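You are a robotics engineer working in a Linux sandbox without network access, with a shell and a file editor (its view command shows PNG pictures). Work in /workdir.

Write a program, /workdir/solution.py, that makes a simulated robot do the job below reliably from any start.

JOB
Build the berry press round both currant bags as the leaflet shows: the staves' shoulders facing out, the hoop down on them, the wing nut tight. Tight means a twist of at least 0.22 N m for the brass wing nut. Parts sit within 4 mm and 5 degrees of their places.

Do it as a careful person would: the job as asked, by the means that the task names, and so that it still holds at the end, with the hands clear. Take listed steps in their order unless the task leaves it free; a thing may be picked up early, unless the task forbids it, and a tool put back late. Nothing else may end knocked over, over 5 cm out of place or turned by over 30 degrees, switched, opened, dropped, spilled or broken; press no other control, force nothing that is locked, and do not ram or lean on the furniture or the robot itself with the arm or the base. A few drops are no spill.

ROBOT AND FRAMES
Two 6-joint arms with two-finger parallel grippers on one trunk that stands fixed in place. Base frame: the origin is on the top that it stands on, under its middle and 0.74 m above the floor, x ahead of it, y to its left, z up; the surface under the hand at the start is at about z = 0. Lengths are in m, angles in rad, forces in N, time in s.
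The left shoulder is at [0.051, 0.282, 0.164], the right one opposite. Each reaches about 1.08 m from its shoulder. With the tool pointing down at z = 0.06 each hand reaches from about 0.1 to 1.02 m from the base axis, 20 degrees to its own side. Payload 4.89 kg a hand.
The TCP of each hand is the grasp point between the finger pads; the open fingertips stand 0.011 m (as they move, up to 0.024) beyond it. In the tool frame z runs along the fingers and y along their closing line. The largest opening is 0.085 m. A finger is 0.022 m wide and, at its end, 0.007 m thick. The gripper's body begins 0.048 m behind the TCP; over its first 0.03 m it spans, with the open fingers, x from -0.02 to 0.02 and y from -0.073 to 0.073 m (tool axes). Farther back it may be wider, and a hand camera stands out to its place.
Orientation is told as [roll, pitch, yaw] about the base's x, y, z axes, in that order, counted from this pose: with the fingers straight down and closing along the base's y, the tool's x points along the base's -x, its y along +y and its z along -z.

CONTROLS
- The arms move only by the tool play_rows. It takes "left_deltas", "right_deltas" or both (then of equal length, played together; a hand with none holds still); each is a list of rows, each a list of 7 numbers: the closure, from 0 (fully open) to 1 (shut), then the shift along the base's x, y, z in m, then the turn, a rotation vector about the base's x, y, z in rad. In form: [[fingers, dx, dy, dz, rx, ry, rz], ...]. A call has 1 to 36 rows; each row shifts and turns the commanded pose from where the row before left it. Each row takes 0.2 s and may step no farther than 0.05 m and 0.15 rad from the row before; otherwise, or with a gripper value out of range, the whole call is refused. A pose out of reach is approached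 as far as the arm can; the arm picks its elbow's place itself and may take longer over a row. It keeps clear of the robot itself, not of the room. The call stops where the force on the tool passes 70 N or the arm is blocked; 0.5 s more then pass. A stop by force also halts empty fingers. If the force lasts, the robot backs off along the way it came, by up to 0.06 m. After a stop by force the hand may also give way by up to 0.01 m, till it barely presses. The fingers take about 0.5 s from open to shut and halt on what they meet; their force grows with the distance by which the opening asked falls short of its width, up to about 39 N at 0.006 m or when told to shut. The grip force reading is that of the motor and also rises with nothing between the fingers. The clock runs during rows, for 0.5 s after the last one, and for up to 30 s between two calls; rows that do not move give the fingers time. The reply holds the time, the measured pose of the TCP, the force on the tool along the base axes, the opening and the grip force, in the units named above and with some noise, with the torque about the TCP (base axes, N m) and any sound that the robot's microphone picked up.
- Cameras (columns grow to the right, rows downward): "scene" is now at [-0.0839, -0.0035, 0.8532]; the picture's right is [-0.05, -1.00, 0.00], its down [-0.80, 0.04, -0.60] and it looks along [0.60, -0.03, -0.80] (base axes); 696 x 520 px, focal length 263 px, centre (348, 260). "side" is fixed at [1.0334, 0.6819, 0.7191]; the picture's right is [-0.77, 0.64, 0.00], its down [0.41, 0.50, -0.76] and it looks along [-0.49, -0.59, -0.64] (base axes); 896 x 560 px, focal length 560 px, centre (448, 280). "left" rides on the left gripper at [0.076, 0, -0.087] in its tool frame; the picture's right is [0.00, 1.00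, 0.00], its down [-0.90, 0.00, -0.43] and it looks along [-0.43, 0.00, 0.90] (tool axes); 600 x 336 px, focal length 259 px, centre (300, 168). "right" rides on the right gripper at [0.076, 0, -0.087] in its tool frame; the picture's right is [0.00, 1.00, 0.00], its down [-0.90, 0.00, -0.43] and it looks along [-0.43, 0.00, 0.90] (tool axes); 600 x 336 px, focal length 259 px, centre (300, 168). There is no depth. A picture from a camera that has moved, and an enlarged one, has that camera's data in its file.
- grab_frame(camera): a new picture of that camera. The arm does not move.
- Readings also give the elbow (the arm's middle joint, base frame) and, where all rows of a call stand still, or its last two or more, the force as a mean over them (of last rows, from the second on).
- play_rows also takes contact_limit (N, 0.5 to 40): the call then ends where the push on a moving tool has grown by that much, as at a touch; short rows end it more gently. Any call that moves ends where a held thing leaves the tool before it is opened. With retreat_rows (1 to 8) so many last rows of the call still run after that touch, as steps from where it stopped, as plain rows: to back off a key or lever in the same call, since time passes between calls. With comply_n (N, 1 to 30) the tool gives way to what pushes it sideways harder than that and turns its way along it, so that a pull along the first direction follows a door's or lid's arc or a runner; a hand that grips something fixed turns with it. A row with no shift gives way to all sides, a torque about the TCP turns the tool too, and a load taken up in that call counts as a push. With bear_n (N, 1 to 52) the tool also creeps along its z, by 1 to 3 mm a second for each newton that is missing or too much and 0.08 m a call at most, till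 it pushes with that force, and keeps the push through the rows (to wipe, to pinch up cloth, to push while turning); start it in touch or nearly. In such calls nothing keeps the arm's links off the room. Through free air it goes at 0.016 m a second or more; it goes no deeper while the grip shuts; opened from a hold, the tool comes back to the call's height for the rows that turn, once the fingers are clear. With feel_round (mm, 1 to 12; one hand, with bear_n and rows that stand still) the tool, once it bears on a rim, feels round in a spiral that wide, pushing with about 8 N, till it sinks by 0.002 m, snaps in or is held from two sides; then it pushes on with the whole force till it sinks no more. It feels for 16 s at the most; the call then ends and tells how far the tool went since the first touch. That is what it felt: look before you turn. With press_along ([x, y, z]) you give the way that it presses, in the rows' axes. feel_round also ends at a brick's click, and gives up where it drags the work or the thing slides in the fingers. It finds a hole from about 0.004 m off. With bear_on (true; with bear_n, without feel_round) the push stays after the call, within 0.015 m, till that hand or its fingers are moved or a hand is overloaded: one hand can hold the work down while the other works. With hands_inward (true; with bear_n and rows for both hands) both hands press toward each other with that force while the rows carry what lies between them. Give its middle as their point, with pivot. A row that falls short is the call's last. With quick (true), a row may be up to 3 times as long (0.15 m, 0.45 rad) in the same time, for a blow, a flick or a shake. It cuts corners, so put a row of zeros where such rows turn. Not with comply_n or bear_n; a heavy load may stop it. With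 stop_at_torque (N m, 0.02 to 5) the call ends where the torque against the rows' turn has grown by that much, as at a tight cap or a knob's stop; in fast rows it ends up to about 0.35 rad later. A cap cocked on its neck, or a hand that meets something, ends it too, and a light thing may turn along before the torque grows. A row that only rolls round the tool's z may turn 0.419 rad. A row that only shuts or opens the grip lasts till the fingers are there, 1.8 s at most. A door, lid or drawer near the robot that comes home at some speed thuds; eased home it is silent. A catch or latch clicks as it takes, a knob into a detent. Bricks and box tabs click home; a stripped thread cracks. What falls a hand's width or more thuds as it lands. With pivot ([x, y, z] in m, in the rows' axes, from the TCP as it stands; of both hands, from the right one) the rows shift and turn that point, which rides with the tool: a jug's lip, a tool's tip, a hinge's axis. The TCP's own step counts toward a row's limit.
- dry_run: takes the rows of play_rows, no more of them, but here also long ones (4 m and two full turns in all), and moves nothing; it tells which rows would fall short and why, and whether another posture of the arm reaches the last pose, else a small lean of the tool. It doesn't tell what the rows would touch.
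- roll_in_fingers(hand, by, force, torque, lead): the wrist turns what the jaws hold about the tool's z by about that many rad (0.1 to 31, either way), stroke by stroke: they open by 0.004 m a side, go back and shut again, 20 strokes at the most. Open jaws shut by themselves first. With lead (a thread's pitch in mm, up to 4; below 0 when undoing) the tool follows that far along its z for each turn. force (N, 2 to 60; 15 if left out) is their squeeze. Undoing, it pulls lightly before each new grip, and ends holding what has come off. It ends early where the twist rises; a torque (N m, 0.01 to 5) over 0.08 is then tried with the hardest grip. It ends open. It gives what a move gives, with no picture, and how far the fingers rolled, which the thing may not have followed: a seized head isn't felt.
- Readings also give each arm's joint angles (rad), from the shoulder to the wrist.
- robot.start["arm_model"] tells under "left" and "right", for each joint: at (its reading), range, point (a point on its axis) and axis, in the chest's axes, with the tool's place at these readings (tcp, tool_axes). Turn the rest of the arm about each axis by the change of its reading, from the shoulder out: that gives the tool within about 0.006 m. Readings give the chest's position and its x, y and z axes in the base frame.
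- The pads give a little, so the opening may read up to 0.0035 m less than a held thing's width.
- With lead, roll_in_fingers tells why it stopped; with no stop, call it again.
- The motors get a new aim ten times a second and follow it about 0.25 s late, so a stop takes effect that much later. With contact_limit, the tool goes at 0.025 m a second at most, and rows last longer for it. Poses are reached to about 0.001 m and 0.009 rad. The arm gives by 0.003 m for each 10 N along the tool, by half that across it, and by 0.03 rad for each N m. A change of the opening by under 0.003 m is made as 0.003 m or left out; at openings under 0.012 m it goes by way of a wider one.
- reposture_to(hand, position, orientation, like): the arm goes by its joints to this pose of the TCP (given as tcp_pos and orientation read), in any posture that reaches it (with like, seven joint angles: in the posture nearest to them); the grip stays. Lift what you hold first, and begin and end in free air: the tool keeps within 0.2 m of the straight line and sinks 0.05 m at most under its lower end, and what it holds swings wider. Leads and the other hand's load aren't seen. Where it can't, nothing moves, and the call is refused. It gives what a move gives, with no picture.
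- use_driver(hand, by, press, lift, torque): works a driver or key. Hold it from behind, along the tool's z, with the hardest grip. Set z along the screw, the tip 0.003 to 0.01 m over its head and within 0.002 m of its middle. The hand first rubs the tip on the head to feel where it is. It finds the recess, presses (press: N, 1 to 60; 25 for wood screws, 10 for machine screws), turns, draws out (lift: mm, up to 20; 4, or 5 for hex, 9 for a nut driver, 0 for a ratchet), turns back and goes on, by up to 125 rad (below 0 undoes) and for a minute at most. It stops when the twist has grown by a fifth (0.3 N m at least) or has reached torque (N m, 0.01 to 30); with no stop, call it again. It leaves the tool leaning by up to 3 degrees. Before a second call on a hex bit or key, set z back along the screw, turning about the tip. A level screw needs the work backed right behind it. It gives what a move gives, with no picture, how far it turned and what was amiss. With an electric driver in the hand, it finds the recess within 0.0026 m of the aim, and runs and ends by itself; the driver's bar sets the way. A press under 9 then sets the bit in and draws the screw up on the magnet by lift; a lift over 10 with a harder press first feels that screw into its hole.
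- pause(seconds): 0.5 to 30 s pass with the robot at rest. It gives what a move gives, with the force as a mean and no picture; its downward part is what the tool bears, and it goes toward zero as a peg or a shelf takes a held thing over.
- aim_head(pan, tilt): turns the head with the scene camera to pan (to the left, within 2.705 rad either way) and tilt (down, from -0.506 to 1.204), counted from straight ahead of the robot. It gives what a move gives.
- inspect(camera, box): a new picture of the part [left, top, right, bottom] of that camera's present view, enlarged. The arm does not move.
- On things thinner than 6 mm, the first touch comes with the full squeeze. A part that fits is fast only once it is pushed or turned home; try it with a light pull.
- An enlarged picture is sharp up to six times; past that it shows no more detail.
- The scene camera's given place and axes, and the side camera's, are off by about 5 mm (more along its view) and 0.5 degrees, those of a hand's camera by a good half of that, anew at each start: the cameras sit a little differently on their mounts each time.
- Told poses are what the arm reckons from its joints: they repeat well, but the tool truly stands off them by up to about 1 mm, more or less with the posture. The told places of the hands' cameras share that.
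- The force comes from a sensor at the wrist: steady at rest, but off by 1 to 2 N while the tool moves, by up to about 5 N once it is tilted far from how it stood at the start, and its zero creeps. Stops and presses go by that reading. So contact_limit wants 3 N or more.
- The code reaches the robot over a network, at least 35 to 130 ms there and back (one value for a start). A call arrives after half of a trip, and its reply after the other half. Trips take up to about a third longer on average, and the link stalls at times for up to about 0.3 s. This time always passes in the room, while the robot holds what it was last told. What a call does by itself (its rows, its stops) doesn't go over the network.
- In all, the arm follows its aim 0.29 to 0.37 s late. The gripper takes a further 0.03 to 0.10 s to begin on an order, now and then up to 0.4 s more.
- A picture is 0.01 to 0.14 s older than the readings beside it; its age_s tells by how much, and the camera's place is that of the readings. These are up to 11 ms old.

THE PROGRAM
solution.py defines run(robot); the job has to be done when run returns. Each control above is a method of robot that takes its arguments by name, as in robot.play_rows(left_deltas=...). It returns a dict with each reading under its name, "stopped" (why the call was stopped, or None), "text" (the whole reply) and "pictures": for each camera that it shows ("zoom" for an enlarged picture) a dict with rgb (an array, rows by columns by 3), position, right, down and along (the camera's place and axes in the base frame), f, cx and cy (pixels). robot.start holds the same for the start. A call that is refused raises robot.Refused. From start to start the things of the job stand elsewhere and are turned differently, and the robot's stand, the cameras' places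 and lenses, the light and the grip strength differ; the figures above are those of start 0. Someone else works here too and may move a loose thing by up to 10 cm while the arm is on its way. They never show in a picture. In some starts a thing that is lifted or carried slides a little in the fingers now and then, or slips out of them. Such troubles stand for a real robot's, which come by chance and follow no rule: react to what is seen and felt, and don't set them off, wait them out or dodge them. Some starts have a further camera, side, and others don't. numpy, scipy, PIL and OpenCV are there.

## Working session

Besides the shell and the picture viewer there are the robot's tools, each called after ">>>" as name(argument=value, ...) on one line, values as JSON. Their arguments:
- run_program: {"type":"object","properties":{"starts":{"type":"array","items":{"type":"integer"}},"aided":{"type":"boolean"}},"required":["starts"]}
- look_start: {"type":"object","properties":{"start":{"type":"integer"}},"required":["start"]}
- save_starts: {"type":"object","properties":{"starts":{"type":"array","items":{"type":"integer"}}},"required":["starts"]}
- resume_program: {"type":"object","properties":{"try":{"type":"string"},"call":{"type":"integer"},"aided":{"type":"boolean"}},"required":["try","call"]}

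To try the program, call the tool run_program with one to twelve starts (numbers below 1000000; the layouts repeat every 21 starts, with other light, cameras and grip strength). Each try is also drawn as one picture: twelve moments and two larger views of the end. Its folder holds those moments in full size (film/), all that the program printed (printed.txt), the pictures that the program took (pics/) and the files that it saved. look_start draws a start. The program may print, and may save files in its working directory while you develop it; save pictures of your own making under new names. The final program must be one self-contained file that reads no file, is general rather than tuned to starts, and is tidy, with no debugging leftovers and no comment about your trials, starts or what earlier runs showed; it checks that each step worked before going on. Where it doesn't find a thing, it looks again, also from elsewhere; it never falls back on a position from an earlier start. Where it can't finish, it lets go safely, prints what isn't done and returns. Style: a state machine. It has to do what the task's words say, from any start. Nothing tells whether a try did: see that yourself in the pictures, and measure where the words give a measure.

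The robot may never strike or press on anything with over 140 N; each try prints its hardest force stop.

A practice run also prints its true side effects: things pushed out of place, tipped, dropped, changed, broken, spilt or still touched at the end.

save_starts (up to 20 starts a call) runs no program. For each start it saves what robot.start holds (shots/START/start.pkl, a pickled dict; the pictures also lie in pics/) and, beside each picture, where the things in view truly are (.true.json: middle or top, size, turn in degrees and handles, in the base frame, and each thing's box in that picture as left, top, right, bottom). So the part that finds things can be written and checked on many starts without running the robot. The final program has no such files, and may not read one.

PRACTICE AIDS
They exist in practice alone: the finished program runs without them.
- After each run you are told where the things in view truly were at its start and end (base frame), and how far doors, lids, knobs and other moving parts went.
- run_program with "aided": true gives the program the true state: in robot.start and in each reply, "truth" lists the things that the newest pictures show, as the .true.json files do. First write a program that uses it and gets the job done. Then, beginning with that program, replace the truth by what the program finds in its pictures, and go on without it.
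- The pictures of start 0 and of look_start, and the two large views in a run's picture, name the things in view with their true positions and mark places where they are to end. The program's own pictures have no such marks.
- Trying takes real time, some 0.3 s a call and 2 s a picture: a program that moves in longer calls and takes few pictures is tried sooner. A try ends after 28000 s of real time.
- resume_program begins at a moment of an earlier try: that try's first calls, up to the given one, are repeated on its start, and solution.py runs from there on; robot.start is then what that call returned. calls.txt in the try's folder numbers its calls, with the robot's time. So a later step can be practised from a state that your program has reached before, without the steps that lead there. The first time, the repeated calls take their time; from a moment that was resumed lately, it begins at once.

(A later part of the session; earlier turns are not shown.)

```bash
cd /workdir && cat src/10_geometry.py src/20_parts.py src/30_fit.py
```

```text
"""Builds the berry press round its two currant bags.

The hand cameras find each part by its colour and fit a model of its edges to the pictures.
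A planner picks grasps and paths that keep the hand clear of everything known. A state machine
takes the parts in the leaflet's order and looks at each one before it goes on.
"""
import functools
import itertools

import cv2
import numpy as np
from scipy import ndimage
from scipy.spatial import ConvexHull, cKDTree
from scipy.spatial.transform import Rotation

MM = 1e-3
DEG = np.pi / 180
X_AXIS, Y_AXIS, UP = np.eye(3)


# ---------------------------------------------------------------- poses

def turn(vector):
    return cv2.Rodrigues(np.asarray(vector, float))[0]


def turn_vector(matrix):
    return Rotation.from_matrix(matrix).as_rotvec()


def rot_x(angle):
    return turn([angle, 0, 0])


def rot_y(angle):
    return turn([0, angle, 0])


def rot_z(angle):
    return turn([0, 0, angle])


def pose(position=(0, 0, 0), axes=np.eye(3)):
    result = np.eye(4)
    result[:3, :3] = axes
    result[:3, 3] = position
    return result


def inverse(frame):
    return pose(-frame[:3, :3].T @ frame[:3, 3], frame[:3, :3].T)


def carry(frame, points):
    return np.asarray(points) @ frame[:3, :3].T + frame[:3, 3]


def shifted(frame, shift):
    return pose(frame[:3, 3] + shift, frame[:3, :3])


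def apart(first, second):
    """Distance and angle between two poses."""
    cosine = (np.trace(first[:3, :3].T @ second[:3, :3]) - 1) / 2
    return np.linalg.norm(first[:3, 3] - second[:3, 3]), np.arccos(np.clip(cosine, -1, 1))


def between(start, end, share):
    spin = turn_vector(end[:3, :3] @ start[:3, :3].T)
    return pose(start[:3, 3] + share * (end[:3, 3] - start[:3, 3]), turn(share * spin) @ start[:3, :3])


def unit(vectors):
    return vectors / np.maximum(np.linalg.norm(vectors, axis=-1, keepdims=True), 1e-12)


def wrap(angle):
    return (angle + np.pi) % (2 * np.pi) - np.pi


def heading(vector):
    return np.arctan2(vector[1], vector[0])


def tilt_of(frame):
    return np.arccos(np.clip(frame[2, 2], -1, 1))


def levelling(direction, goal=UP):
    """The least turn that takes a direction to the goal."""
    axis = np.cross(direction, goal)
    angle = np.arctan2(np.linalg.norm(axis), direction @ goal)
    return turn(unit(axis) * angle) if np.linalg.norm(axis) > 1e-9 else rot_x(angle)


# ---------------------------------------------------------------- shapes (outlines in mm)

def circle(radius, corners=32, phase=0.0):
    angles = phase + np.arange(corners) * 2 * np.pi / corners
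    return radius * np.column_stack([np.cos(angles), np.sin(angles)])


def rectangle(x0, x1, y0, y1):
    return np.array([[x0, y0], [x1, y0], [x1, y1], [x0, y1]], float)


def half_round(radius, flat, corners):
    angles = np.linspace(np.arcsin(flat / radius), np.pi - np.arcsin(flat / radius), corners)
    return radius * np.column_stack([np.cos(angles), np.sin(angles)])


def layer(outline, z):
    return np.column_stack([outline, np.full(len(outline), z)])


def prism(outline, z0, z1):
    return np.vstack([layer(outline, z0), layer(outline, z1)])


def box(x0, x1, y0, y1, z0, z1):
    return prism(rectangle(x0, x1, y0, y1), z0, z1)


def slab(profile, y0, y1):
    """An outline in x and z, drawn out along y."""
    return prism(np.array(profile, float), y0, y1)[:, [0, 2, 1]]


def turned(points, angle):
    return points @ rot_z(angle).T


class Solid:
    """A convex body: its corners, its face planes and its edges with the two faces of each."""

    def __init__(self, corners):
        self.corners = np.asarray(corners, float)
        hull = ConvexHull(self.corners)
        same = np.abs(hull.equations[:, None] - hull.equations[None]).max(2) < 1e-6
        face = same.argmax(1)
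        self.planes = hull.equations[np.unique(face)]
        self.triangles = self.corners[hull.simplices]
        self.edges = [(*np.delete(hull.simplices[i], k), hull.equations[i, :3], hull.equations[j, :3])
                      for i, row in enumerate(hull.neighbors) for k, j in enumerate(row)
                      if i < j and face[i] != face[j]]
        self.middle = self.corners.mean(0)
        self.radius = np.linalg.norm(self.corners - self.middle, axis=1).max()

    def distance(self, points):
        return (points @ self.planes[:, :3].T + self.planes[:, 3]).max(-1)

    def hides(self, eye, points):
        """Which of the sight lines from the eye to the points pass through the body."""
        rays = points - eye
        reach = np.clip(rays @ (self.middle - eye) / (rays * rays).sum(1), 0, 1)
        hidden = np.linalg.norm(eye + reach[:, None] * rays - self.middle, axis=1) < self.radius
        if hidden.any():
            height = self.planes[:, :3] @ eye + self.planes[:, 3]
            rate = rays[hidden] @ self.planes[:, :3].T
            crossing = -height / np.where(np.abs(rate) < 1e-12, 1e-12, rate)
            enter = np.where(rate <= -1e-12, crossing, 0).max(1)
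            leave = np.where(rate > -1e-12, crossing, 1).min(1)
            hidden[hidden] = np.maximum(enter, 0) < np.minimum(leave, 1)
        return hidden

    def surface(self, spacing):
        points = []
        for a, b, c in self.triangles:
            a, b, c = min([(a, b, c), (b, c, a), (c, a, b)], key=lambda t: np.linalg.norm(t[1] - t[2]))
            rows = int(max(np.linalg.norm(b - a), np.linalg.norm(c - a)) / spacing) + 2
            for share in np.linspace(0, 1, rows):
                count = int(share * np.linalg.norm(c - b) / spacing) + 2
                points.append(np.linspace(a + share * (b - a), a + share * (c - a), count))
        return np.vstack(points)


def thinned(points, spacing):
    return points[np.sort(np.unique(np.round(points / spacing).astype(int), axis=0, return_index=True)[1])]


class Shape:
    """A rigid thing made of convex bodies, with points along the edges that a camera can see.

    `bodies` show their edges, `plain` bodies only take up room, and `rims` are further closed
    edges on faces that look up.
    """

    def __init__(self, bodies, rims=(), plain=(), spacing=2.5, skin=3.0):
        self.solids = [Solid(np.asarray(body) * MM) for body in (*bodies, *plain)]
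        self.vertices = np.vstack([*bodies, *rims]) * MM
        self.corners = np.vstack([solid.corners for solid in self.solids])
        edges, first = [], 0
        for solid in self.solids[:len(bodies)]:
            edges += [(first + a, first + b, one, other) for a, b, one, other in solid.edges]
            first += len(solid.corners)
        for rim in rims:
            edges += [(first + k, first + (k + 1) % len(rim), UP, UP) for k in range(len(rim))]
            first += len(rim)
        self._sample(edges, spacing * MM)
        self.middle = (self.corners.min(0) + self.corners.max(0)) / 2
        self.radius = np.linalg.norm(self.corners - self.middle, axis=1).max()
        surface = np.vstack([solid.surface(0.7 * skin * MM) for solid in self.solids])
        self.skin = thinned(np.vstack([self.corners, surface]), skin * MM)

    def _sample(self, edges, spacing):
        rows = []
        for a, b, one, other in edges:
            count = max(1, round(np.linalg.norm(self.vertices[b] - self.vertices[a]) / spacing))
            rows += [(a, b, (k + 0.5) / count, *one, *other) for k in range(count)]
        rows = np.array(rows)
        ends, share, one, other = rows[:, :2].astype(int), rows[:, 2:3], rows[:, 3:6], rows[:, 6:9]
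        start, end = self.vertices[ends[:, 0]], self.vertices[ends[:, 1]]
        points = start + share * (end - start)
        bend = (one * other).sum(1, keepdims=True)
        along_one, along_other = unit(bend * one - other), unit(bend * other - one)
        covered_one = self.distance(points + 0.1 * MM * one + 0.2 * MM * along_one) < 0
        covered_other = self.distance(points + 0.1 * MM * other + 0.2 * MM * along_other) < 0
        inner = self.distance(points + 0.2 * MM * (one + other)) < 0
        keep = ~(covered_one | covered_other) | (inner & (covered_one != covered_other))
        lift = np.where(covered_one[:, None], other - one, np.where(covered_other[:, None], one - other, one + other))
        self.points, self.tangents = points[keep], unit(end - start)[keep]
        self.one, self.other, self.lift = one[keep], other[keep], unit(lift)[keep]
        self.rounded = ((bend[:, 0] > np.cos(24 * DEG)) & (bend[:, 0] < 1 - 1e-9))[keep]

    def distance(self, points):
        return np.min([solid.distance(points) for solid in self.solids], axis=0)

    def hides(self, eye, points):
        hidden = np.zeros(len(points), bool)
        for solid in self.solids:
            hidden |= solid.hides(eye, points)
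        return hidden

    def seen_from(self, eye):
        """The indices of the edge points that show from the eye (in the shape's own frame)."""
        sight = unit(eye - self.points)
        one, other = (self.one * sight).sum(1), (self.other * sight).sum(1)
        shows = np.where(self.rounded, one * other < 0, np.maximum(one, other) > 0.03)
        shows &= np.abs((self.tangents * sight).sum(1)) < 0.985
        index = np.flatnonzero(shows)
        return index[~self.hides(eye, self.points[index] + 0.3 * MM * self.lift[index])]


class Group:
    """Several (shape, pose) whose edges are fitted as one."""

    def __init__(self, members):
        self.members, self.middle = members, members[0][0].middle
        self.points = np.vstack([carry(frame, shape.points) for shape, frame in members])
        self.tangents = np.vstack([shape.tangents @ frame[:3, :3].T for shape, frame in members])
        self.offsets = np.cumsum([0] + [len(shape.points) for shape, _ in members])

    def seen_from(self, eye):
        return np.concatenate([offset + shape.seen_from(carry(inverse(frame), eye))
                               for offset, (shape, frame) in zip(self.offsets, self.members)])


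# ---------------------------------------------------------------- the parts (mm, each on its own foot)

def decagon(apothem):
    return circle(apothem / np.cos(18 * DEG), 10, 18 * DEG)


def ring(inner, outer, z0, z1, pieces):
    ends = [(circle(inner, pieces)[[k - 1, k]], circle(outer, pieces)[[k - 1, k]]) for k in range(pieces)]
    return [prism(np.vstack(pair), z0, z1) for pair in ends]


SPINDLE = np.vstack([prism(circle(7, 16), 41, 195), layer(circle(5, 16), 197)])
SPOUT = box(-12, 12, -128, -107, 28, 40.4)
BASE = Shape(
    [SPINDLE],
    rims=[layer(circle(108, 64), 40.4), layer(circle(104, 64), 40.4), layer(decagon(80.4), 46.4), layer(decagon(53.9), 46.4),
          *(turned(layer(rectangle(57.7, 76.2, -15.2, 15.2), 46.4), k * 36 * DEG) for k in range(10))],
    plain=[prism(circle(108), 0, 40.4), prism(decagon(80.4), 31, 46.4), SPOUT], skin=12)
RIB_AND_SPOUT = Shape([box(-53, 53, -5, 5, 31, 41), SPOUT], plain=[SPINDLE], skin=12)

STAVE = Shape([np.vstack([layer(rectangle(-7, 7, -13, 13), 0), box(-9, 9, -15, 15, 2, 74)]),
               np.vstack([box(-9, 3, -15, 15, 74, 91), layer(rectangle(-7.3, 0.2, -14, 14), 96)])], spacing=2)
BAG = Shape([np.vstack([layer(half_round(48.4, 7.8, 11), 0), prism(half_round(50.9, 7.2, 11), 12, 54),
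                        layer(half_round(49.5, 8.35, 11), 67)])], plain=[prism(half_round(44, 13, 11), 60, 69)], skin=4)
SEAM = np.array([(x, 27.5, 68) for x in np.arange(-25, 25, 0.25)]) * MM
BOARD = Shape([prism(half_round(55.8, 8, 15), 0, 11.9), box(-39.7, 39.7, 21.1, 34.8, 11.9, 27.7)])
BLOCK = Shape([box(-44.8, 44.8, -11.8, 11.8, 0, 23.8)])
PLATE = Shape([box(-42.7, 42.7, -17.8, 17.8, 0, 6), prism(circle(16, 20), 6, 18)], rims=[layer(circle(7.5, 16), 18)], spacing=2)
WING = slab([(13, 3.5), (30.2, 6.8), (43.6, 16.8), (43.6, 27.4), (36.4, 32), (13, 20.6)], -3.2, 3.2)
NUT = Shape([prism(circle(16, 20), 0, 22), WING, turned(WING, np.pi)], rims=[layer(circle(7.3, 16), 22)], spacing=2)
EAR = box(74.5, 96.4, -7, 7, 1.2, 14.8)
HOOP = Shape([*ring(72.3, 75.3, 0, 16, 32), EAR, turned(EAR, np.pi)], spacing=4)

LEAFLET = Shape([slab([(0, 0), (-143, 267.5), (-145, 266.5), (-2, 0)], -210, 210), box(-195, -2, -210, 210, 0, 1.5)],
                spacing=8, skin=8)
BEHIND = Shape([box(-200, -175, -900, 900, 100, 280), box(-90, -40, -20, 20, 100, 850)], spacing=500, skin=15)
MAT = box(-135, 135, -145, 145, 0, 8)
RACK = Shape([MAT, *(box(x - 2.8, x + 2.8, -135, 135, 8, 20) for x in (-123, -97.3, -57.7, -32.2))], spacing=6, skin=20)
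TRAY = Shape([MAT, *(turned(box(60, 82, -5, 5, 8, 16), k * np.pi / 2) + [-52, -62, 0] for k in range(4))],
             plain=[prism(circle(6.5, 8), 8, 22) + [-52, -62, 0]], spacing=6, skin=20)


# ---------------------------------------------------------------- the hand (mm, in the tool's frame)

WIDEST = 85.3 * MM


def fingertip(width):
    """How far the fingertips stand beyond the TCP at an opening (m)."""
    return np.sqrt(0.0571 ** 2 - (width / 2 - 0.0049) ** 2) - 0.032


@functools.lru_cache(maxsize=None)
def fingers(width_mm):
    gap, tip = width_mm / 2, fingertip(width_mm * MM) / MM
    elbow = [(58 + width_mm / 6, -62 - width_mm / 4), (58 + width_mm / 6, -76 - width_mm / 4)]
    across = [(11, [(gap, tip), (gap + 7, tip), (gap + 7, tip - 37.5), (gap, tip - 37.5)]),
              (7.5, [(gap + 7, tip - 6.5), (gap + 14, tip - 6.5), (gap + 14, tip - 40), (gap + 7, tip - 40)]),
              (14, [(gap + 3, tip - 37), (gap + 32, tip - 37), *elbow, (gap + 3, tip - 52)]),
              (19.5, [(gap + 2, tip - 38), (gap + 14, tip - 38), (20, -84), (6, -84)])]
    bodies = [slab(profile, -half, half)[:, [1, 0, 2]] for half, profile in across]
    return Shape([*bodies, *(body * [1, -1, 1] for body in bodies)], spacing=50, skin=4)


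PALM = Shape([np.vstack([layer(rectangle(-20, 20, -22, 22), -48), box(-33, 33, -43, 43, -101, -78)]),
              prism(circle(40, 12), -165, -101), box(-57, -30, -20, 20, -123, -82),
              box(64, 99, -14, 14, -117, -81), box(30, 90, -14, 14, -140, -108)], spacing=50, skin=9)
PADS = pose([0, 0, 0.012])
LENS = np.array([0.076, 0.0, -0.087])
SIGHT = unit(np.array([-0.431, 0.0, 0.902]))


# ---------------------------------------------------------------- pictures and edge fits

CONTRAST = np.vstack([np.full(3, 1 / 3), np.sqrt(2) * (np.eye(3) - 1 / 3)]).astype(np.float32)


class View:
    """A picture with its camera's place. `hand` lists the (shape, pose) of the fingers in it."""

    def __init__(self, picture, mount=np.eye(4), hand=()):
        self.rgb = np.ascontiguousarray(picture["rgb"])
        axes = np.column_stack([picture["right"], picture["down"], picture["along"]])
        self.told = pose(picture["position"], Rotation.from_matrix(axes).as_matrix())
        self.camera = self.told @ mount
        self.f = picture["f"]
        self.centre = np.array([picture["cx"], picture["cy"]]) - 0.5
        self.size = np.array(self.rgb.shape[1::-1])
        self.hand = list(hand)
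        self._blurred, self._responses = {}, {}

    @property
    def eye(self):
        return self.camera[:3, 3]

    def local(self, points):
        return (points - self.eye) @ self.camera[:3, :3]

    def project(self, points):
        local = self.local(points)
        return self.centre + self.f * local[..., :2] / np.maximum(local[..., 2:], 1e-3)

    def rays(self, pixels):
        flat = (np.asarray(pixels, float) - self.centre) / self.f
        return np.concatenate([flat, np.ones_like(flat[..., :1])], -1) @ self.camera[:3, :3].T

    def on_level(self, pixels, z):
        rays = self.rays(pixels)
        return self.eye + rays * ((z - self.eye[2]) / np.minimum(rays[..., 2:], -1e-6))

    def holds(self, pixels, border=0):
        return ((pixels >= border) & (pixels <= self.size - 1 - border)).all(-1)

    def tones(self, step):
        """The picture on a scale that gives dark and bright edges like weight."""
        if step not in self._blurred:
            image = np.log(self.rgb.astype(np.float32) + 40)
            self._blurred[step] = cv2.GaussianBlur(image, (0, 0), 0.7 * step)
        return self._blurred[step]

    def responses(self, spread):
        """For eight edge directions: how well an edge near each pixel runs that way (0 to 255)."""
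        if spread not in self._responses:
            step = 1 if spread < 4 else 2
            slopes = [cv2.Sobel(self.tones(step), cv2.CV_32F, *order, scale=step / 8) for order in ((1, 0), (0, 1))]
            across, down = (cv2.transform(slope, CONTRAST) for slope in slopes)
            xx, xy, yy = (np.einsum("ijk,ijk->ij", a, b) for a, b in ((across, across), (across, down), (down, down)))
            along = [np.sqrt(np.abs(xx * c * c + xy * (2 * c * s) + yy * s * s)) for c, s in circle(1, 16)[:8].tolist()]
            disc = cv2.getStructuringElement(cv2.MORPH_ELLIPSE, (2 * spread + 1,) * 2)
            clear = [np.maximum(along[k] - 1.5 * along[k - 4], 0) for k in range(8)]
            self._responses[spread] = np.stack([cv2.dilate((255 * c / (c + 0.02)).astype(np.uint8), disc) for c in clear])
        return self._responses[spread]

    def unhidden(self, points, others=()):
        free = np.ones(len(points), bool)
        rays = unit(points - self.eye)
        for shape, frame in (*self.hand, *others):
            middle = carry(frame, shape.middle) - self.eye
            near = np.flatnonzero(free & (middle @ middle - (rays @ middle) ** 2 < shape.radius ** 2))
            if len(near):
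                back = inverse(frame)
                free[near] = ~shape.hides(carry(back, self.eye), carry(back, points[near] - 1.5 * MM * rays[near]))
        return free


def sample(image, pixels):
    pixels = pixels.astype(np.float32)
    return cv2.remap(image, pixels[..., 0], pixels[..., 1], cv2.INTER_LINEAR, borderMode=cv2.BORDER_REPLICATE)


class Edges:
    """The edge points of a posed shape in one view, each matched to a step in the picture."""

    FULL = 0.035

    def __init__(self, view, shape, frame, others=()):
        index = shape.seen_from(carry(inverse(frame), view.eye))
        points = carry(frame, shape.points[index])
        keep = view.holds(view.project(points), 3)
        keep[keep] = view.unhidden(points[keep], others)
        self.view, self.index, self.own = view, index[keep], shape.points[index[keep]]
        self.tangents = shape.tangents[self.index]

    def _project(self, frame):
        points = carry(frame, self.own)
        pixels = self.view.project(points)
        along = self.view.project(points + MM * self.tangents @ frame[:3, :3].T) - pixels
        self.scale = self.view.local(points)[:, 2] / self.view.f
        self.share = np.clip(np.linalg.norm(along, axis=1) * self.scale / MM, 0, 1)
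        self.normal = unit(along)[:, ::-1] * [1, -1]
        return points, pixels, unit(along)

    def sweep(self, frame, shifts, slack, most=120):
        """The summed edge response for each of many shifts of the pose, and the most it could be."""
        points = self._project(frame)[0]
        every = len(points) // most + 1
        maps = self.view.responses(int(np.clip(round(slack / np.median(self.scale)), 0, 6)))
        way = np.round(heading(self.normal[::every].T) * 8 / np.pi).astype(int) % 8
        pixels = np.clip(self.view.project(points[::every] + shifts[:, None]) + 0.5, 0, self.view.size - 1).astype(int)
        share = self.share[::every] * every
        return maps[way, pixels[..., 1], pixels[..., 0]] @ share / 255, share.sum()

    def match(self, frame, reach):
        """Looks for each point's step within `reach` (m) across its edge."""
        view, (_, pixels, along) = self.view, self._project(frame)
        span = max(reach / np.median(self.scale), 1.5)
        step = 1 if span < 12 else 2 if span < 24 else 3
        offsets = step * np.arange(-int(span / step) - 3, int(span / step) + 4)
        line = pixels[:, None] + offsets[:, None] * self.normal[:, None]
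        profile = sum(sample(view.tones(step), line + k * step * along[:, None]) for k in (-1.5, 0, 1.5)) / 3
        slope = np.linalg.norm((profile[:, 2:] - profile[:, :-2]) @ CONTRAST.T, axis=2) / 2
        before, peak, after = slope[:, :-2], slope[:, 1:-1], slope[:, 2:]
        worth = (peak >= before) * (peak > after) * peak / (peak + self.FULL)
        worth *= np.exp(-0.7 * (offsets[2:-2] / span) ** 2)
        best = np.arange(len(pixels)), worth.argmax(1)
        between = (before[best] - after[best]) / np.minimum(2 * (before[best] - 2 * peak[best] + after[best]), -1e-9)
        self.found = pixels + (offsets[2:-2][best[1]] + step * np.clip(between, -0.5, 0.5))[:, None] * self.normal
        self.strength = np.clip(peak[best] / self.FULL, 0, 1) * (worth[best] > 0)

    def misses(self, frame):
        """How far each point lies from its step (m), and how that changes as the point moves."""
        view, points = self.view, carry(frame, self.own)
        local = view.local(points)
        miss = ((view.project(points) - self.found) * self.normal).sum(1) * self.scale
        inward = -(self.normal * local[:, :2]).sum(1) / local[:, 2]
        return points, miss, np.column_stack([self.normal, inward]) @ view.camera[:3, :3].T

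    def weights(self, miss, reach):
        limit = np.maximum(reach, 1.5 * self.scale)
        return self.share * self.strength ** 2 * np.clip(1 - (miss / limit) ** 2, 0, 1) ** 2

    def agreement(self, frame):
        miss = self.misses(frame)[1]
        return self.strength * np.exp(-0.5 * (miss / np.maximum(0.5 * MM, 0.8 * self.scale)) ** 2)


def nudged(frame, middle, step):
    """The pose after a small shift and a small turn about `middle`."""
    change = turn(step[3:])
    return pose(middle + step[:3] + change @ (frame[:3, 3] - middle), change @ frame[:3, :3])


def visible_edges(views, shape, frame, others):
    edges = [Edges(view, shape, frame, others) for view in views]
    return [each for each in edges if len(each.own) > 5]


def edge_score(views, shape, frame, others=()):
    """The share of the shape's visible edges that the pictures bear out."""
    edges = visible_edges(views, shape, frame, others)
    for each in edges:
        each.match(frame, 1.2 * MM)
    return sum(each.share @ each.agreement(frame) for each in edges) / (sum(each.share.sum() for each in edges) + 10)


def square_grid(reach, step, axes=np.eye(3)):
    ticks = step * np.arange(-round(reach / step), round(reach / step) + 1)
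    return np.array(list(itertools.product(ticks, ticks))) @ axes[:, :2].T


def slide(views, shape, frame, shifts, slack, others=()):
    """Tries the pose at each shift. Gives the best one's score and pose."""
    total, most = np.zeros(len(shifts)), 10.0
    for edges in visible_edges(views, shape, frame, others):
        response, share = edges.sweep(frame, shifts, slack)
        total, most = total + response, most + share
    return total.max() / most, shifted(frame, shifts[total.argmax()])


LOOSE = np.array([20 * MM] * 3 + [20 * DEG] * 3)
FLAT = np.array([20 * MM, 20 * MM, 0.05 * MM, 0.05 * DEG, 0.05 * DEG, 20 * DEG])


def fit(views, shape, frame, others=(), reaches=(4, 2.5, 1.5, 1, 1), give=LOOSE, axes=np.eye(3)):
    """Draws the pose onto the pictures' edges. `give` tells how far it may stray, along `axes`."""
    start, start_middle = frame, carry(frame, shape.middle)
    prior = np.kron(np.eye(2), axes.T) / np.asarray(give)[:, None]
    looked_from, edges = None, []
    for reach in np.array(reaches) * MM:
        if looked_from is None or apart(frame, looked_from)[0] > 2 * MM or apart(frame, looked_from)[1] > 2 * DEG:
            looked_from, edges = frame, visible_edges(views, shape, frame, others)
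        if not edges:
            break
        for each in edges:
            each.match(frame, reach)
        for _ in range(2):
            middle = carry(frame, shape.middle)
            strayed = np.concatenate([middle - start_middle, turn_vector(frame[:3, :3] @ start[:3, :3].T)])
            normal, right = prior.T @ prior, -prior.T @ prior @ strayed
            for each in edges:
                points, miss, rate = each.misses(frame)
                rows = np.hstack([rate, np.cross(points - middle, rate)])
                weight = each.weights(miss, 1.3 * reach) / np.maximum(reach, each.scale) ** 2
                normal += rows.T @ (rows * weight[:, None])
                right -= rows.T @ (miss * weight)
            frame = nudged(frame, middle, np.linalg.solve(normal, right))
    return frame


def calibrate(views, shape, frame, others=()):
    """Fits the pose of a shape that stands level together with the error of the camera's mount."""
    prior = 1 / np.concatenate([FLAT, [3 * MM] * 3, [0.4 * DEG] * 3]) ** 2
    mount = np.eye(4)
    for view in views:
        view.camera = view.told
    for coarse, reach in ((18, 2), (6, 1.5), (0, 1.5), (0, 1), (0, 1)):
        edges = visible_edges(views, shape, frame, others)
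        for each in edges:
            shifts = square_grid(coarse * MM, MM, each.view.camera[:3, :3])
            each.match(slide([each.view], shape, frame, shifts, 0.7 * MM, others)[1] if coarse else frame, reach * MM)
        for _ in range(3):
            normal, right = np.diag(prior), np.zeros(12)
            right[6:] = -prior[6:] * np.concatenate([mount[:3, 3], turn_vector(mount[:3, :3])])
            for each in edges:
                points, miss, rate = each.misses(frame)
                own_rate = rate @ each.view.camera[:3, :3]
                rows = np.hstack([rate, np.cross(points - frame[:3, 3], rate),
                                  -own_rate, -np.cross(each.view.local(points), own_rate)])
                weight = each.weights(miss, 1.5 * (reach + coarse) * MM) / (2 * MM) ** 2
                normal += rows.T @ (rows * weight[:, None])
                right -= rows.T @ (miss * weight)
            step = np.linalg.solve(normal, right)
            frame = nudged(frame, frame[:3, 3], step[:6] * [1, 1, 0, 0, 0, 1])
            mount = mount @ pose(step[6:9], turn(step[9:]))
            for view in views:
                view.camera = view.told @ mount
    return frame, mount
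```

```bash
cd /workdir && cat src/40_arm.py src/45_room.py
```

```text
# ---------------------------------------------------------------- the arms

DOWN = np.diag([-1.0, 1.0, -1.0])
ROLL_LIMIT, LEEWAY = 2.92, 0.06
UNKNOWN_MOUNT = np.eye(4)
PICTURE = np.array([600, 336])
BALLS = np.array([0.065, 0.068] + [0.057] * 11 + [0.055] * 8 + [0.065] * 4 + [0.06, 0.1, 0.075])
UPPER_ARM, LINKS = slice(0, 13), slice(0, -3)


def wrist_of(side, tcp, along):
    """The wrist's place from the shoulder, the axes of the arm's plane, and the line of zero roll."""
    wrist = tcp - 0.242 * along - [0.06, 0.42 * side, 0.164]
    swing = np.arctan2(wrist[..., 1], wrist[..., 0])
    swing = swing + side * np.arcsin(np.minimum(0.134 / np.linalg.norm(wrist[..., :2], axis=-1), 1))
    out = np.stack([np.cos(swing), np.sin(swing), 0 * swing], -1)
    across = np.cross(UP, out)
    return wrist, out, across, unit(np.cross(along, across))


def roll_of(side, frames):
    along, back = frames[..., :3, 2], -frames[..., :3, 0]
    zero = wrist_of(side, frames[..., :3, 3], along)[3]
    return np.arctan2((np.cross(zero, along) * back).sum(-1), (zero * back).sum(-1))


def rolled(side, tcp, along, roll):
    zero = wrist_of(side, tcp, along)[3]
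    x_axis = -np.cos(roll) * zero - np.sin(roll) * np.cross(zero, along)
    return pose(tcp, np.column_stack([x_axis, np.cross(along, x_axis), along]))


def posture(side, frames, leeway=0.0):
    """Whether the arm reaches each of the tool's poses, and the middles of the balls that fill its links.

    Plans stay a little inside the joints' ranges; `leeway` (rad) gives that back for the moves themselves.
    """
    along = frames[:, :3, 2]
    wrist, out, across, zero = wrist_of(side, frames[:, :3, 3], along)
    knuckle = wrist - 0.1 * zero
    ahead, high = (knuckle * out).sum(1), knuckle[:, 2]
    bend = np.arccos(np.clip((ahead ** 2 + high ** 2 - 0.425 ** 2 - 0.392 ** 2) / (2 * 0.425 * 0.392), -1, 1))
    lean = np.arctan2(ahead, high) - np.arctan2(0.392 * np.sin(bend), 0.425 + 0.392 * np.cos(bend))
    pitch = lean + bend - np.arctan2(-zero[:, 2], (zero * out).sum(1))
    reaches = (bend > 0.4 - leeway) & (bend < 2.757 + leeway / 4) & (np.abs(lean) < 1.5) & (ahead > 0.02)
    reaches &= (np.abs(pitch - 1.55) < 1.85 + leeway) & (np.abs((along * across).sum(1)) < 0.88 + leeway / 2)
    reaches &= np.abs(roll_of(side, frames)) < ROLL_LIMIT + leeway
    elbow = 0.425 * (np.sin(lean)[:, None] * out + np.cos(lean)[:, None] * UP)
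    offset = -side * 0.134 * across
    balls = [[0.8 * offset, 1.12 * offset], np.linspace(1.03 * offset, elbow + 1.03 * offset, 12)[1:],
             np.linspace(elbow, knuckle - offset, 8), [knuckle - offset / 2, knuckle, (knuckle + wrist) / 2, wrist],
             [wrist + 0.07 * along, wrist + 0.14 * along, wrist + 0.21 * along]]
    return reaches, np.concatenate(balls).transpose(1, 0, 2) + [0.06, 0.42 * side, 0.164]


def glide(side, start, end, speed=0.22, spin=0.65):
    """One pose a row from `start` to `end`, eased at both ends. Long turns keep the roll in range."""
    length, angle = apart(start, end)
    rolls = roll_of(side, np.array([start, end]))
    by_roll = angle > 0.5 or abs(rolls[1] - rolls[0]) > np.pi
    if by_roll:
        angle = max(angle, abs(rolls[1] - rolls[0]))
    cruise = max(length / speed, angle / spin) / 0.2
    for slower in 1.1 ** np.arange(25):
        count = int(np.ceil(cruise * slower)) + 2
        pace = np.minimum(np.minimum(np.arange(count), np.arange(count)[::-1]) + 0.8, 2.2)
        poses = []
        for share in np.cumsum(pace) / pace.sum():
            tcp = start[:3, 3] + share * (end[:3, 3] - start[:3, 3])
            if by_roll:
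                along = unit(start[:3, 2] + share * (end[:3, 2] - start[:3, 2]))
                poses.append(rolled(side, tcp, along, rolls[0] + share * (rolls[1] - rolls[0])))
            else:
                poses.append(between(start, end, share))
        if all(apart(a, b)[1] < 0.148 for a, b in zip([start, *poses], poses)):
            break
    return poses


def looking(eye, target, swing=0.0):
    """The tool's pose that sets its camera at `eye`, aimed at `target`, with the fingers toward `swing`."""
    axes = levelling(-UP, unit(np.subtract(target, eye))) @ rot_z(swing) @ rot_y(np.arctan2(-SIGHT[0], SIGHT[2])) @ DOWN
    return pose(eye - axes @ LENS, axes)


class Arm:
    """One arm with its gripper and its camera."""

    def __init__(self, robot, name):
        self.robot, self.name, self.side = robot, name, 1 if name == "left" else -1
        self.closure, self.mount, self.other = 0.0, UNKNOWN_MOUNT, None
        self.parking, self.waiting = pose([0.34, 0.56 * self.side, 0.48], DOWN), pose([0.40, 0.26 * self.side, 0.42], DOWN)
        self.focal = robot.start["pictures"][name]["f"]
        self.read(robot.start)

    def read(self, reply):
        axes = Rotation.from_euler("xyz", reply[self.name + "_orientation"]).as_matrix() @ DOWN
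        self.pose = pose(reply[self.name + "_tcp_pos"], axes)
        self.force = np.array(reply[self.name + "_force"])
        self.torque = np.array(reply[self.name + "_wrist_torque"])
        self.width = reply[self.name + "_grip_width"]
        self.squeeze = reply[self.name + "_gripper_force"]
        self.reply = reply

    def follow(self, poses, **options):
        """Plays one row for each pose. Gives the reason if the robot stopped early."""
        aim = self.pose
        for first_row in range(0, len(poses), 36):
            rows = []
            for goal in poses[first_row:first_row + 36]:
                shift = np.round(goal[:3, 3] - aim[:3, 3], 4)
                spin = np.round(turn_vector(goal[:3, :3] @ aim[:3, :3].T), 4)
                rows.append([self.closure, *shift.tolist(), *spin.tolist()])
                aim = pose(aim[:3, 3] + shift, turn(spin) @ aim[:3, :3])
            if self.play(rows, **options):
                return self.reply["stopped"]
        return None

    def play(self, rows, **options):
        self.read(self.robot.play_rows(**{self.name + "_deltas": rows}, **options))
        note("   ", self.name, len(rows), options, "at", self.pose[:3, 3] / MM, "roll", self.roll, "F", self.force, "T", self.torque, "w", self.width / MM, self.reply["stopped"], level=2)  # dev
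        return self.reply["stopped"]

    @property
    def roll(self):
        return roll_of(self.side, self.pose)

    def roll_to(self, roll, step, **options):
        """Turns the tool about its own z, by `step` a row at the most."""
        angle = self.roll - roll
        count = min(int(abs(angle) / step) + 1, 36)
        spin = np.round(self.pose[:3, 2] * np.clip(angle / count, -step, step), 4)
        return self.play([[self.closure, 0, 0, 0, *spin.tolist()]] * count, **options)

    def move(self, end, speed=0.22, **options):
        return self.follow([*glide(self.side, self.pose, end, speed), end], **options)

    def creep(self, end, step, limit):
        """Moves in short rows till it is there or touches something. Gives the reason if it stopped."""
        length, angle = apart(self.pose, end)
        count = int(max(length / step, angle / (3 * DEG))) + 1
        return self.follow([between(self.pose, end, (k + 1) / count) for k in range(count)], contact_limit=limit)

    def set_width(self, width):
        self.closure = float(np.clip(1 - width / WIDEST, 0, 1))
        return self.follow([self.pose] * 3)

    def hand(self):
        return [(fingers(round(min(self.width, WIDEST) / MM)), self.pose)]

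    def picture(self, window=None):
        """The camera's whole picture, or an enlarged window (left, top, right, bottom) of it."""
        if window is None:
            return self.robot.grab_frame(camera=self.name)["pictures"][self.name]
        return self.robot.inspect(camera=self.name, box=[int(v) for v in window])["pictures"]["zoom"]

    def view(self, window=None):
        return View(self.picture(window), self.mount, self.hand())

    def close_view(self, shape, frame):
        """A view that is enlarged round a posed shape."""
        camera = self.pose @ pose(LENS, np.column_stack([Y_AXIS, np.cross(SIGHT, Y_AXIS), SIGHT])) @ self.mount
        local = carry(inverse(camera) @ frame, shape.corners)
        pixels = np.clip(PICTURE / 2 + self.focal * local[:, :2] / np.maximum(local[:, 2:], 0.02), 0, PICTURE)
        low, high = pixels.min(0), pixels.max(0)
        size = PICTURE / 12 * np.clip(np.ceil(12 * ((high - low + 36) / PICTURE).max()), 4, 12)
        corner = np.clip(np.round((low + high - size) / 2), 0, PICTURE - size)
        return self.view(None if size[0] == PICTURE[0] else [*corner, *(corner + size)])

    def wide_view(self):
        """The part of the picture above the fingers, at more than twice the detail."""
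        tiles = [[self.picture((u, v, u + 250, v + 140)) for u in (50, 300)] for v in (0, 140)]
        whole = np.vstack([np.hstack([tile["rgb"] for tile in row]) for row in tiles])
        return View(dict(tiles[0][0], rgb=whole), self.mount, self.hand())


# ---------------------------------------------------------------- what stands in the hand's way

CORNER, CELLS = np.array([0.0, -0.85]), np.array([850, 1700])
MARGINS = np.array([1, 2, 3.5, 6, 10]) * MM
TRAVEL_MARGIN, TRAVEL_FLOOR, BOLD = 20 * MM, 120 * MM, 2 * MM


class Thing:
    """A shape at a known pose. `soft` tells how much more than others it may be brushed."""

    def __init__(self, shape, frame, soft=1):
        self.shape, self.frame, self.soft = shape, frame, soft
        self._drawn_at, self._patches = None, {}

    @property
    def middle(self):
        return carry(self.frame, self.shape.middle)

    def patches(self, margin):
        """The heights of its bodies, grown by the margin, each with its window in the height map."""
        if self._drawn_at is not self.frame:
            self._drawn_at, self._patches = self.frame, {}
        if margin not in self._patches:
            self._patches[margin] = [self._patch(solid, margin) for solid in self.shape.solids]
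        return self._patches[margin]

    def _patch(self, solid, margin):
        corners = carry(self.frame, solid.corners)
        low, high = (np.clip((end[:2] - CORNER) / MM, 0, CELLS).astype(int)
                     for end in (corners.min(0) - margin, corners.max(0) + margin + MM))
        x, y = (CORNER[k] + MM * (np.arange(low[k], high[k], dtype=np.float32) + 0.5) for k in (0, 1))
        top = np.full((len(x), len(y)), corners[:, 2].max() + margin, np.float32)
        bottom = np.full_like(top, -1)
        for nx, ny, nz, offset in solid.planes @ inverse(self.frame):
            height = (margin - offset - nx * x[:, None] - ny * y) / (nz if abs(nz) > 1e-6 else 1e-6)
            np.minimum(top, height, out=top) if nz > -1e-6 else np.maximum(bottom, height, out=bottom)
        return np.s_[low[0]:high[0], low[1]:high[1]], np.where(top >= bottom, top, 0)


class Ground:
    """The table and some things on it, as height maps. What is clear of them stays so on the way up.

    `give` takes that much off the things, for moves that go by touch where no way is quite clear.
    """

    def __init__(self, things, give=0.0):
        self.things, self.give, self._maps, self._tree = list(things), give, {}, None

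    def heights(self, points, margin=0.0):
        if margin not in self._maps:
            heights = self._maps[margin] = np.full(CELLS, margin, np.float32)
            for thing in self.things:
                for window, patch in thing.patches(margin - self.give * thing.soft):
                    np.maximum(heights[window], patch, out=heights[window])
        cells = np.clip((points[..., :2] - CORNER) / MM, 0, CELLS - 1).astype(int)
        return self._maps[margin][cells[..., 0], cells[..., 1]]

    def depth(self, points, margin):
        """How far each set of points would have to rise to keep the margin."""
        return (self.heights(points, margin) - points[..., 2]).max(-1)

    def clearance(self, points):
        """The widest of the standard margins that each set of points keeps, or 0."""
        kept, open_sets = np.zeros(len(points)), np.arange(len(points))
        for margin in MARGINS:
            open_sets = open_sets[self.depth(points[open_sets], margin) <= 0]
            kept[open_sets] = margin
        return kept

    def distance(self, points):
        if self._tree is None:
            self._tree = cKDTree(np.vstack([carry(thing.frame, thing.shape.skin) for thing in self.things]))
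        return np.minimum(self._tree.query(points, distance_upper_bound=0.12)[0] + 3 * self.give, points[..., 2])


def spread(frames, points):
    """The points as each of the frames carries them."""
    return points @ frames[:, :3, :3].transpose(0, 2, 1) + frames[:, None, :3, 3]


def hand_points(width):
    return np.vstack([fingers(round(min(width, WIDEST) / MM)).skin, PALM.skin])


def arm_room(arm, frames, ground, other_tool, leeway=0.0):
    """For each tool pose, the room left between the links and the things, the hand and the other arm; -1 out of reach."""
    reaches, balls = posture(arm.side, frames, leeway)
    things = ground.distance(balls[:, LINKS]) - BALLS[LINKS]
    own = np.linalg.norm(spread(frames, PALM.corners)[:, :, None] - balls[:, None, UPPER_ARM], axis=3) - BALLS[UPPER_ARM]
    other = np.linalg.norm(balls[:, :, None] - posture(-arm.side, other_tool[None])[1][0], axis=3) - BALLS[:, None] - BALLS
    room = np.min([things.min(1), own.min((1, 2)) - 0.02, other.min((1, 2)) - 0.02], axis=0)
    return np.where(reaches, room, -1)


def route(arm, ground, start, end, points):
    """Row by row from start to end: straight if that is clear, else up, across and down. None if no way is."""
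    def at_least(frame, level):
        return shifted(frame, UP * max(level - frame[2, 3], 0))

    def lowest_level(stops):
        frames = np.array([frame for a, b in zip(stops, stops[1:]) for frame in glide(arm.side, a, b, 0.08, 0.4)])
        depth = ground.depth(spread(frames, points[::3]), TRAVEL_MARGIN)
        if np.linalg.norm((end - start)[:2, 3]) > 0.08:
            depth = np.maximum(depth, TRAVEL_FLOOR - spread(frames, points[::3])[..., 2].min(1))
        return (frames[:, 2, 3] + depth)[depth > 0].max(initial=0)

    def clear(frames):
        room = arm_room(arm, np.array([start, *frames]), ground, arm.other.pose, LEEWAY)
        tight = np.minimum(np.maximum.accumulate(room), 0) - 4 * MM
        return room[-1] > -2 * MM and (room > tight).all() and (room[6:] > -1).all()

    middle = (start[:3, 3] + end[:3, 3]) / 2
    detours = [[]] + [[rolled(arm.side, np.array([x, y, middle[2]]), -UP, roll_of(arm.side, end))]
                      for y in (middle[1], start[1, 3], end[1, 3]) for x in (0.45, 0.55)]
    for extra, detour in itertools.product((0, 0.08, 0.16), detours):
        level = lowest_level([start, *detour, end])
        if extra:
            level = max(level, min(start[2, 3], end[2, 3])) + extra
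        stops = [start, *(at_least(frame, level) for frame in (start, *detour, end)), end]
        legs = [glide(arm.side, a, b) for a, b in zip(stops, stops[1:]) if sum(apart(a, b)) > 1e-5]
        frames = [frame for leg in legs for frame in leg] + [end, end]
        if clear(frames):
            return frames
    return None
```

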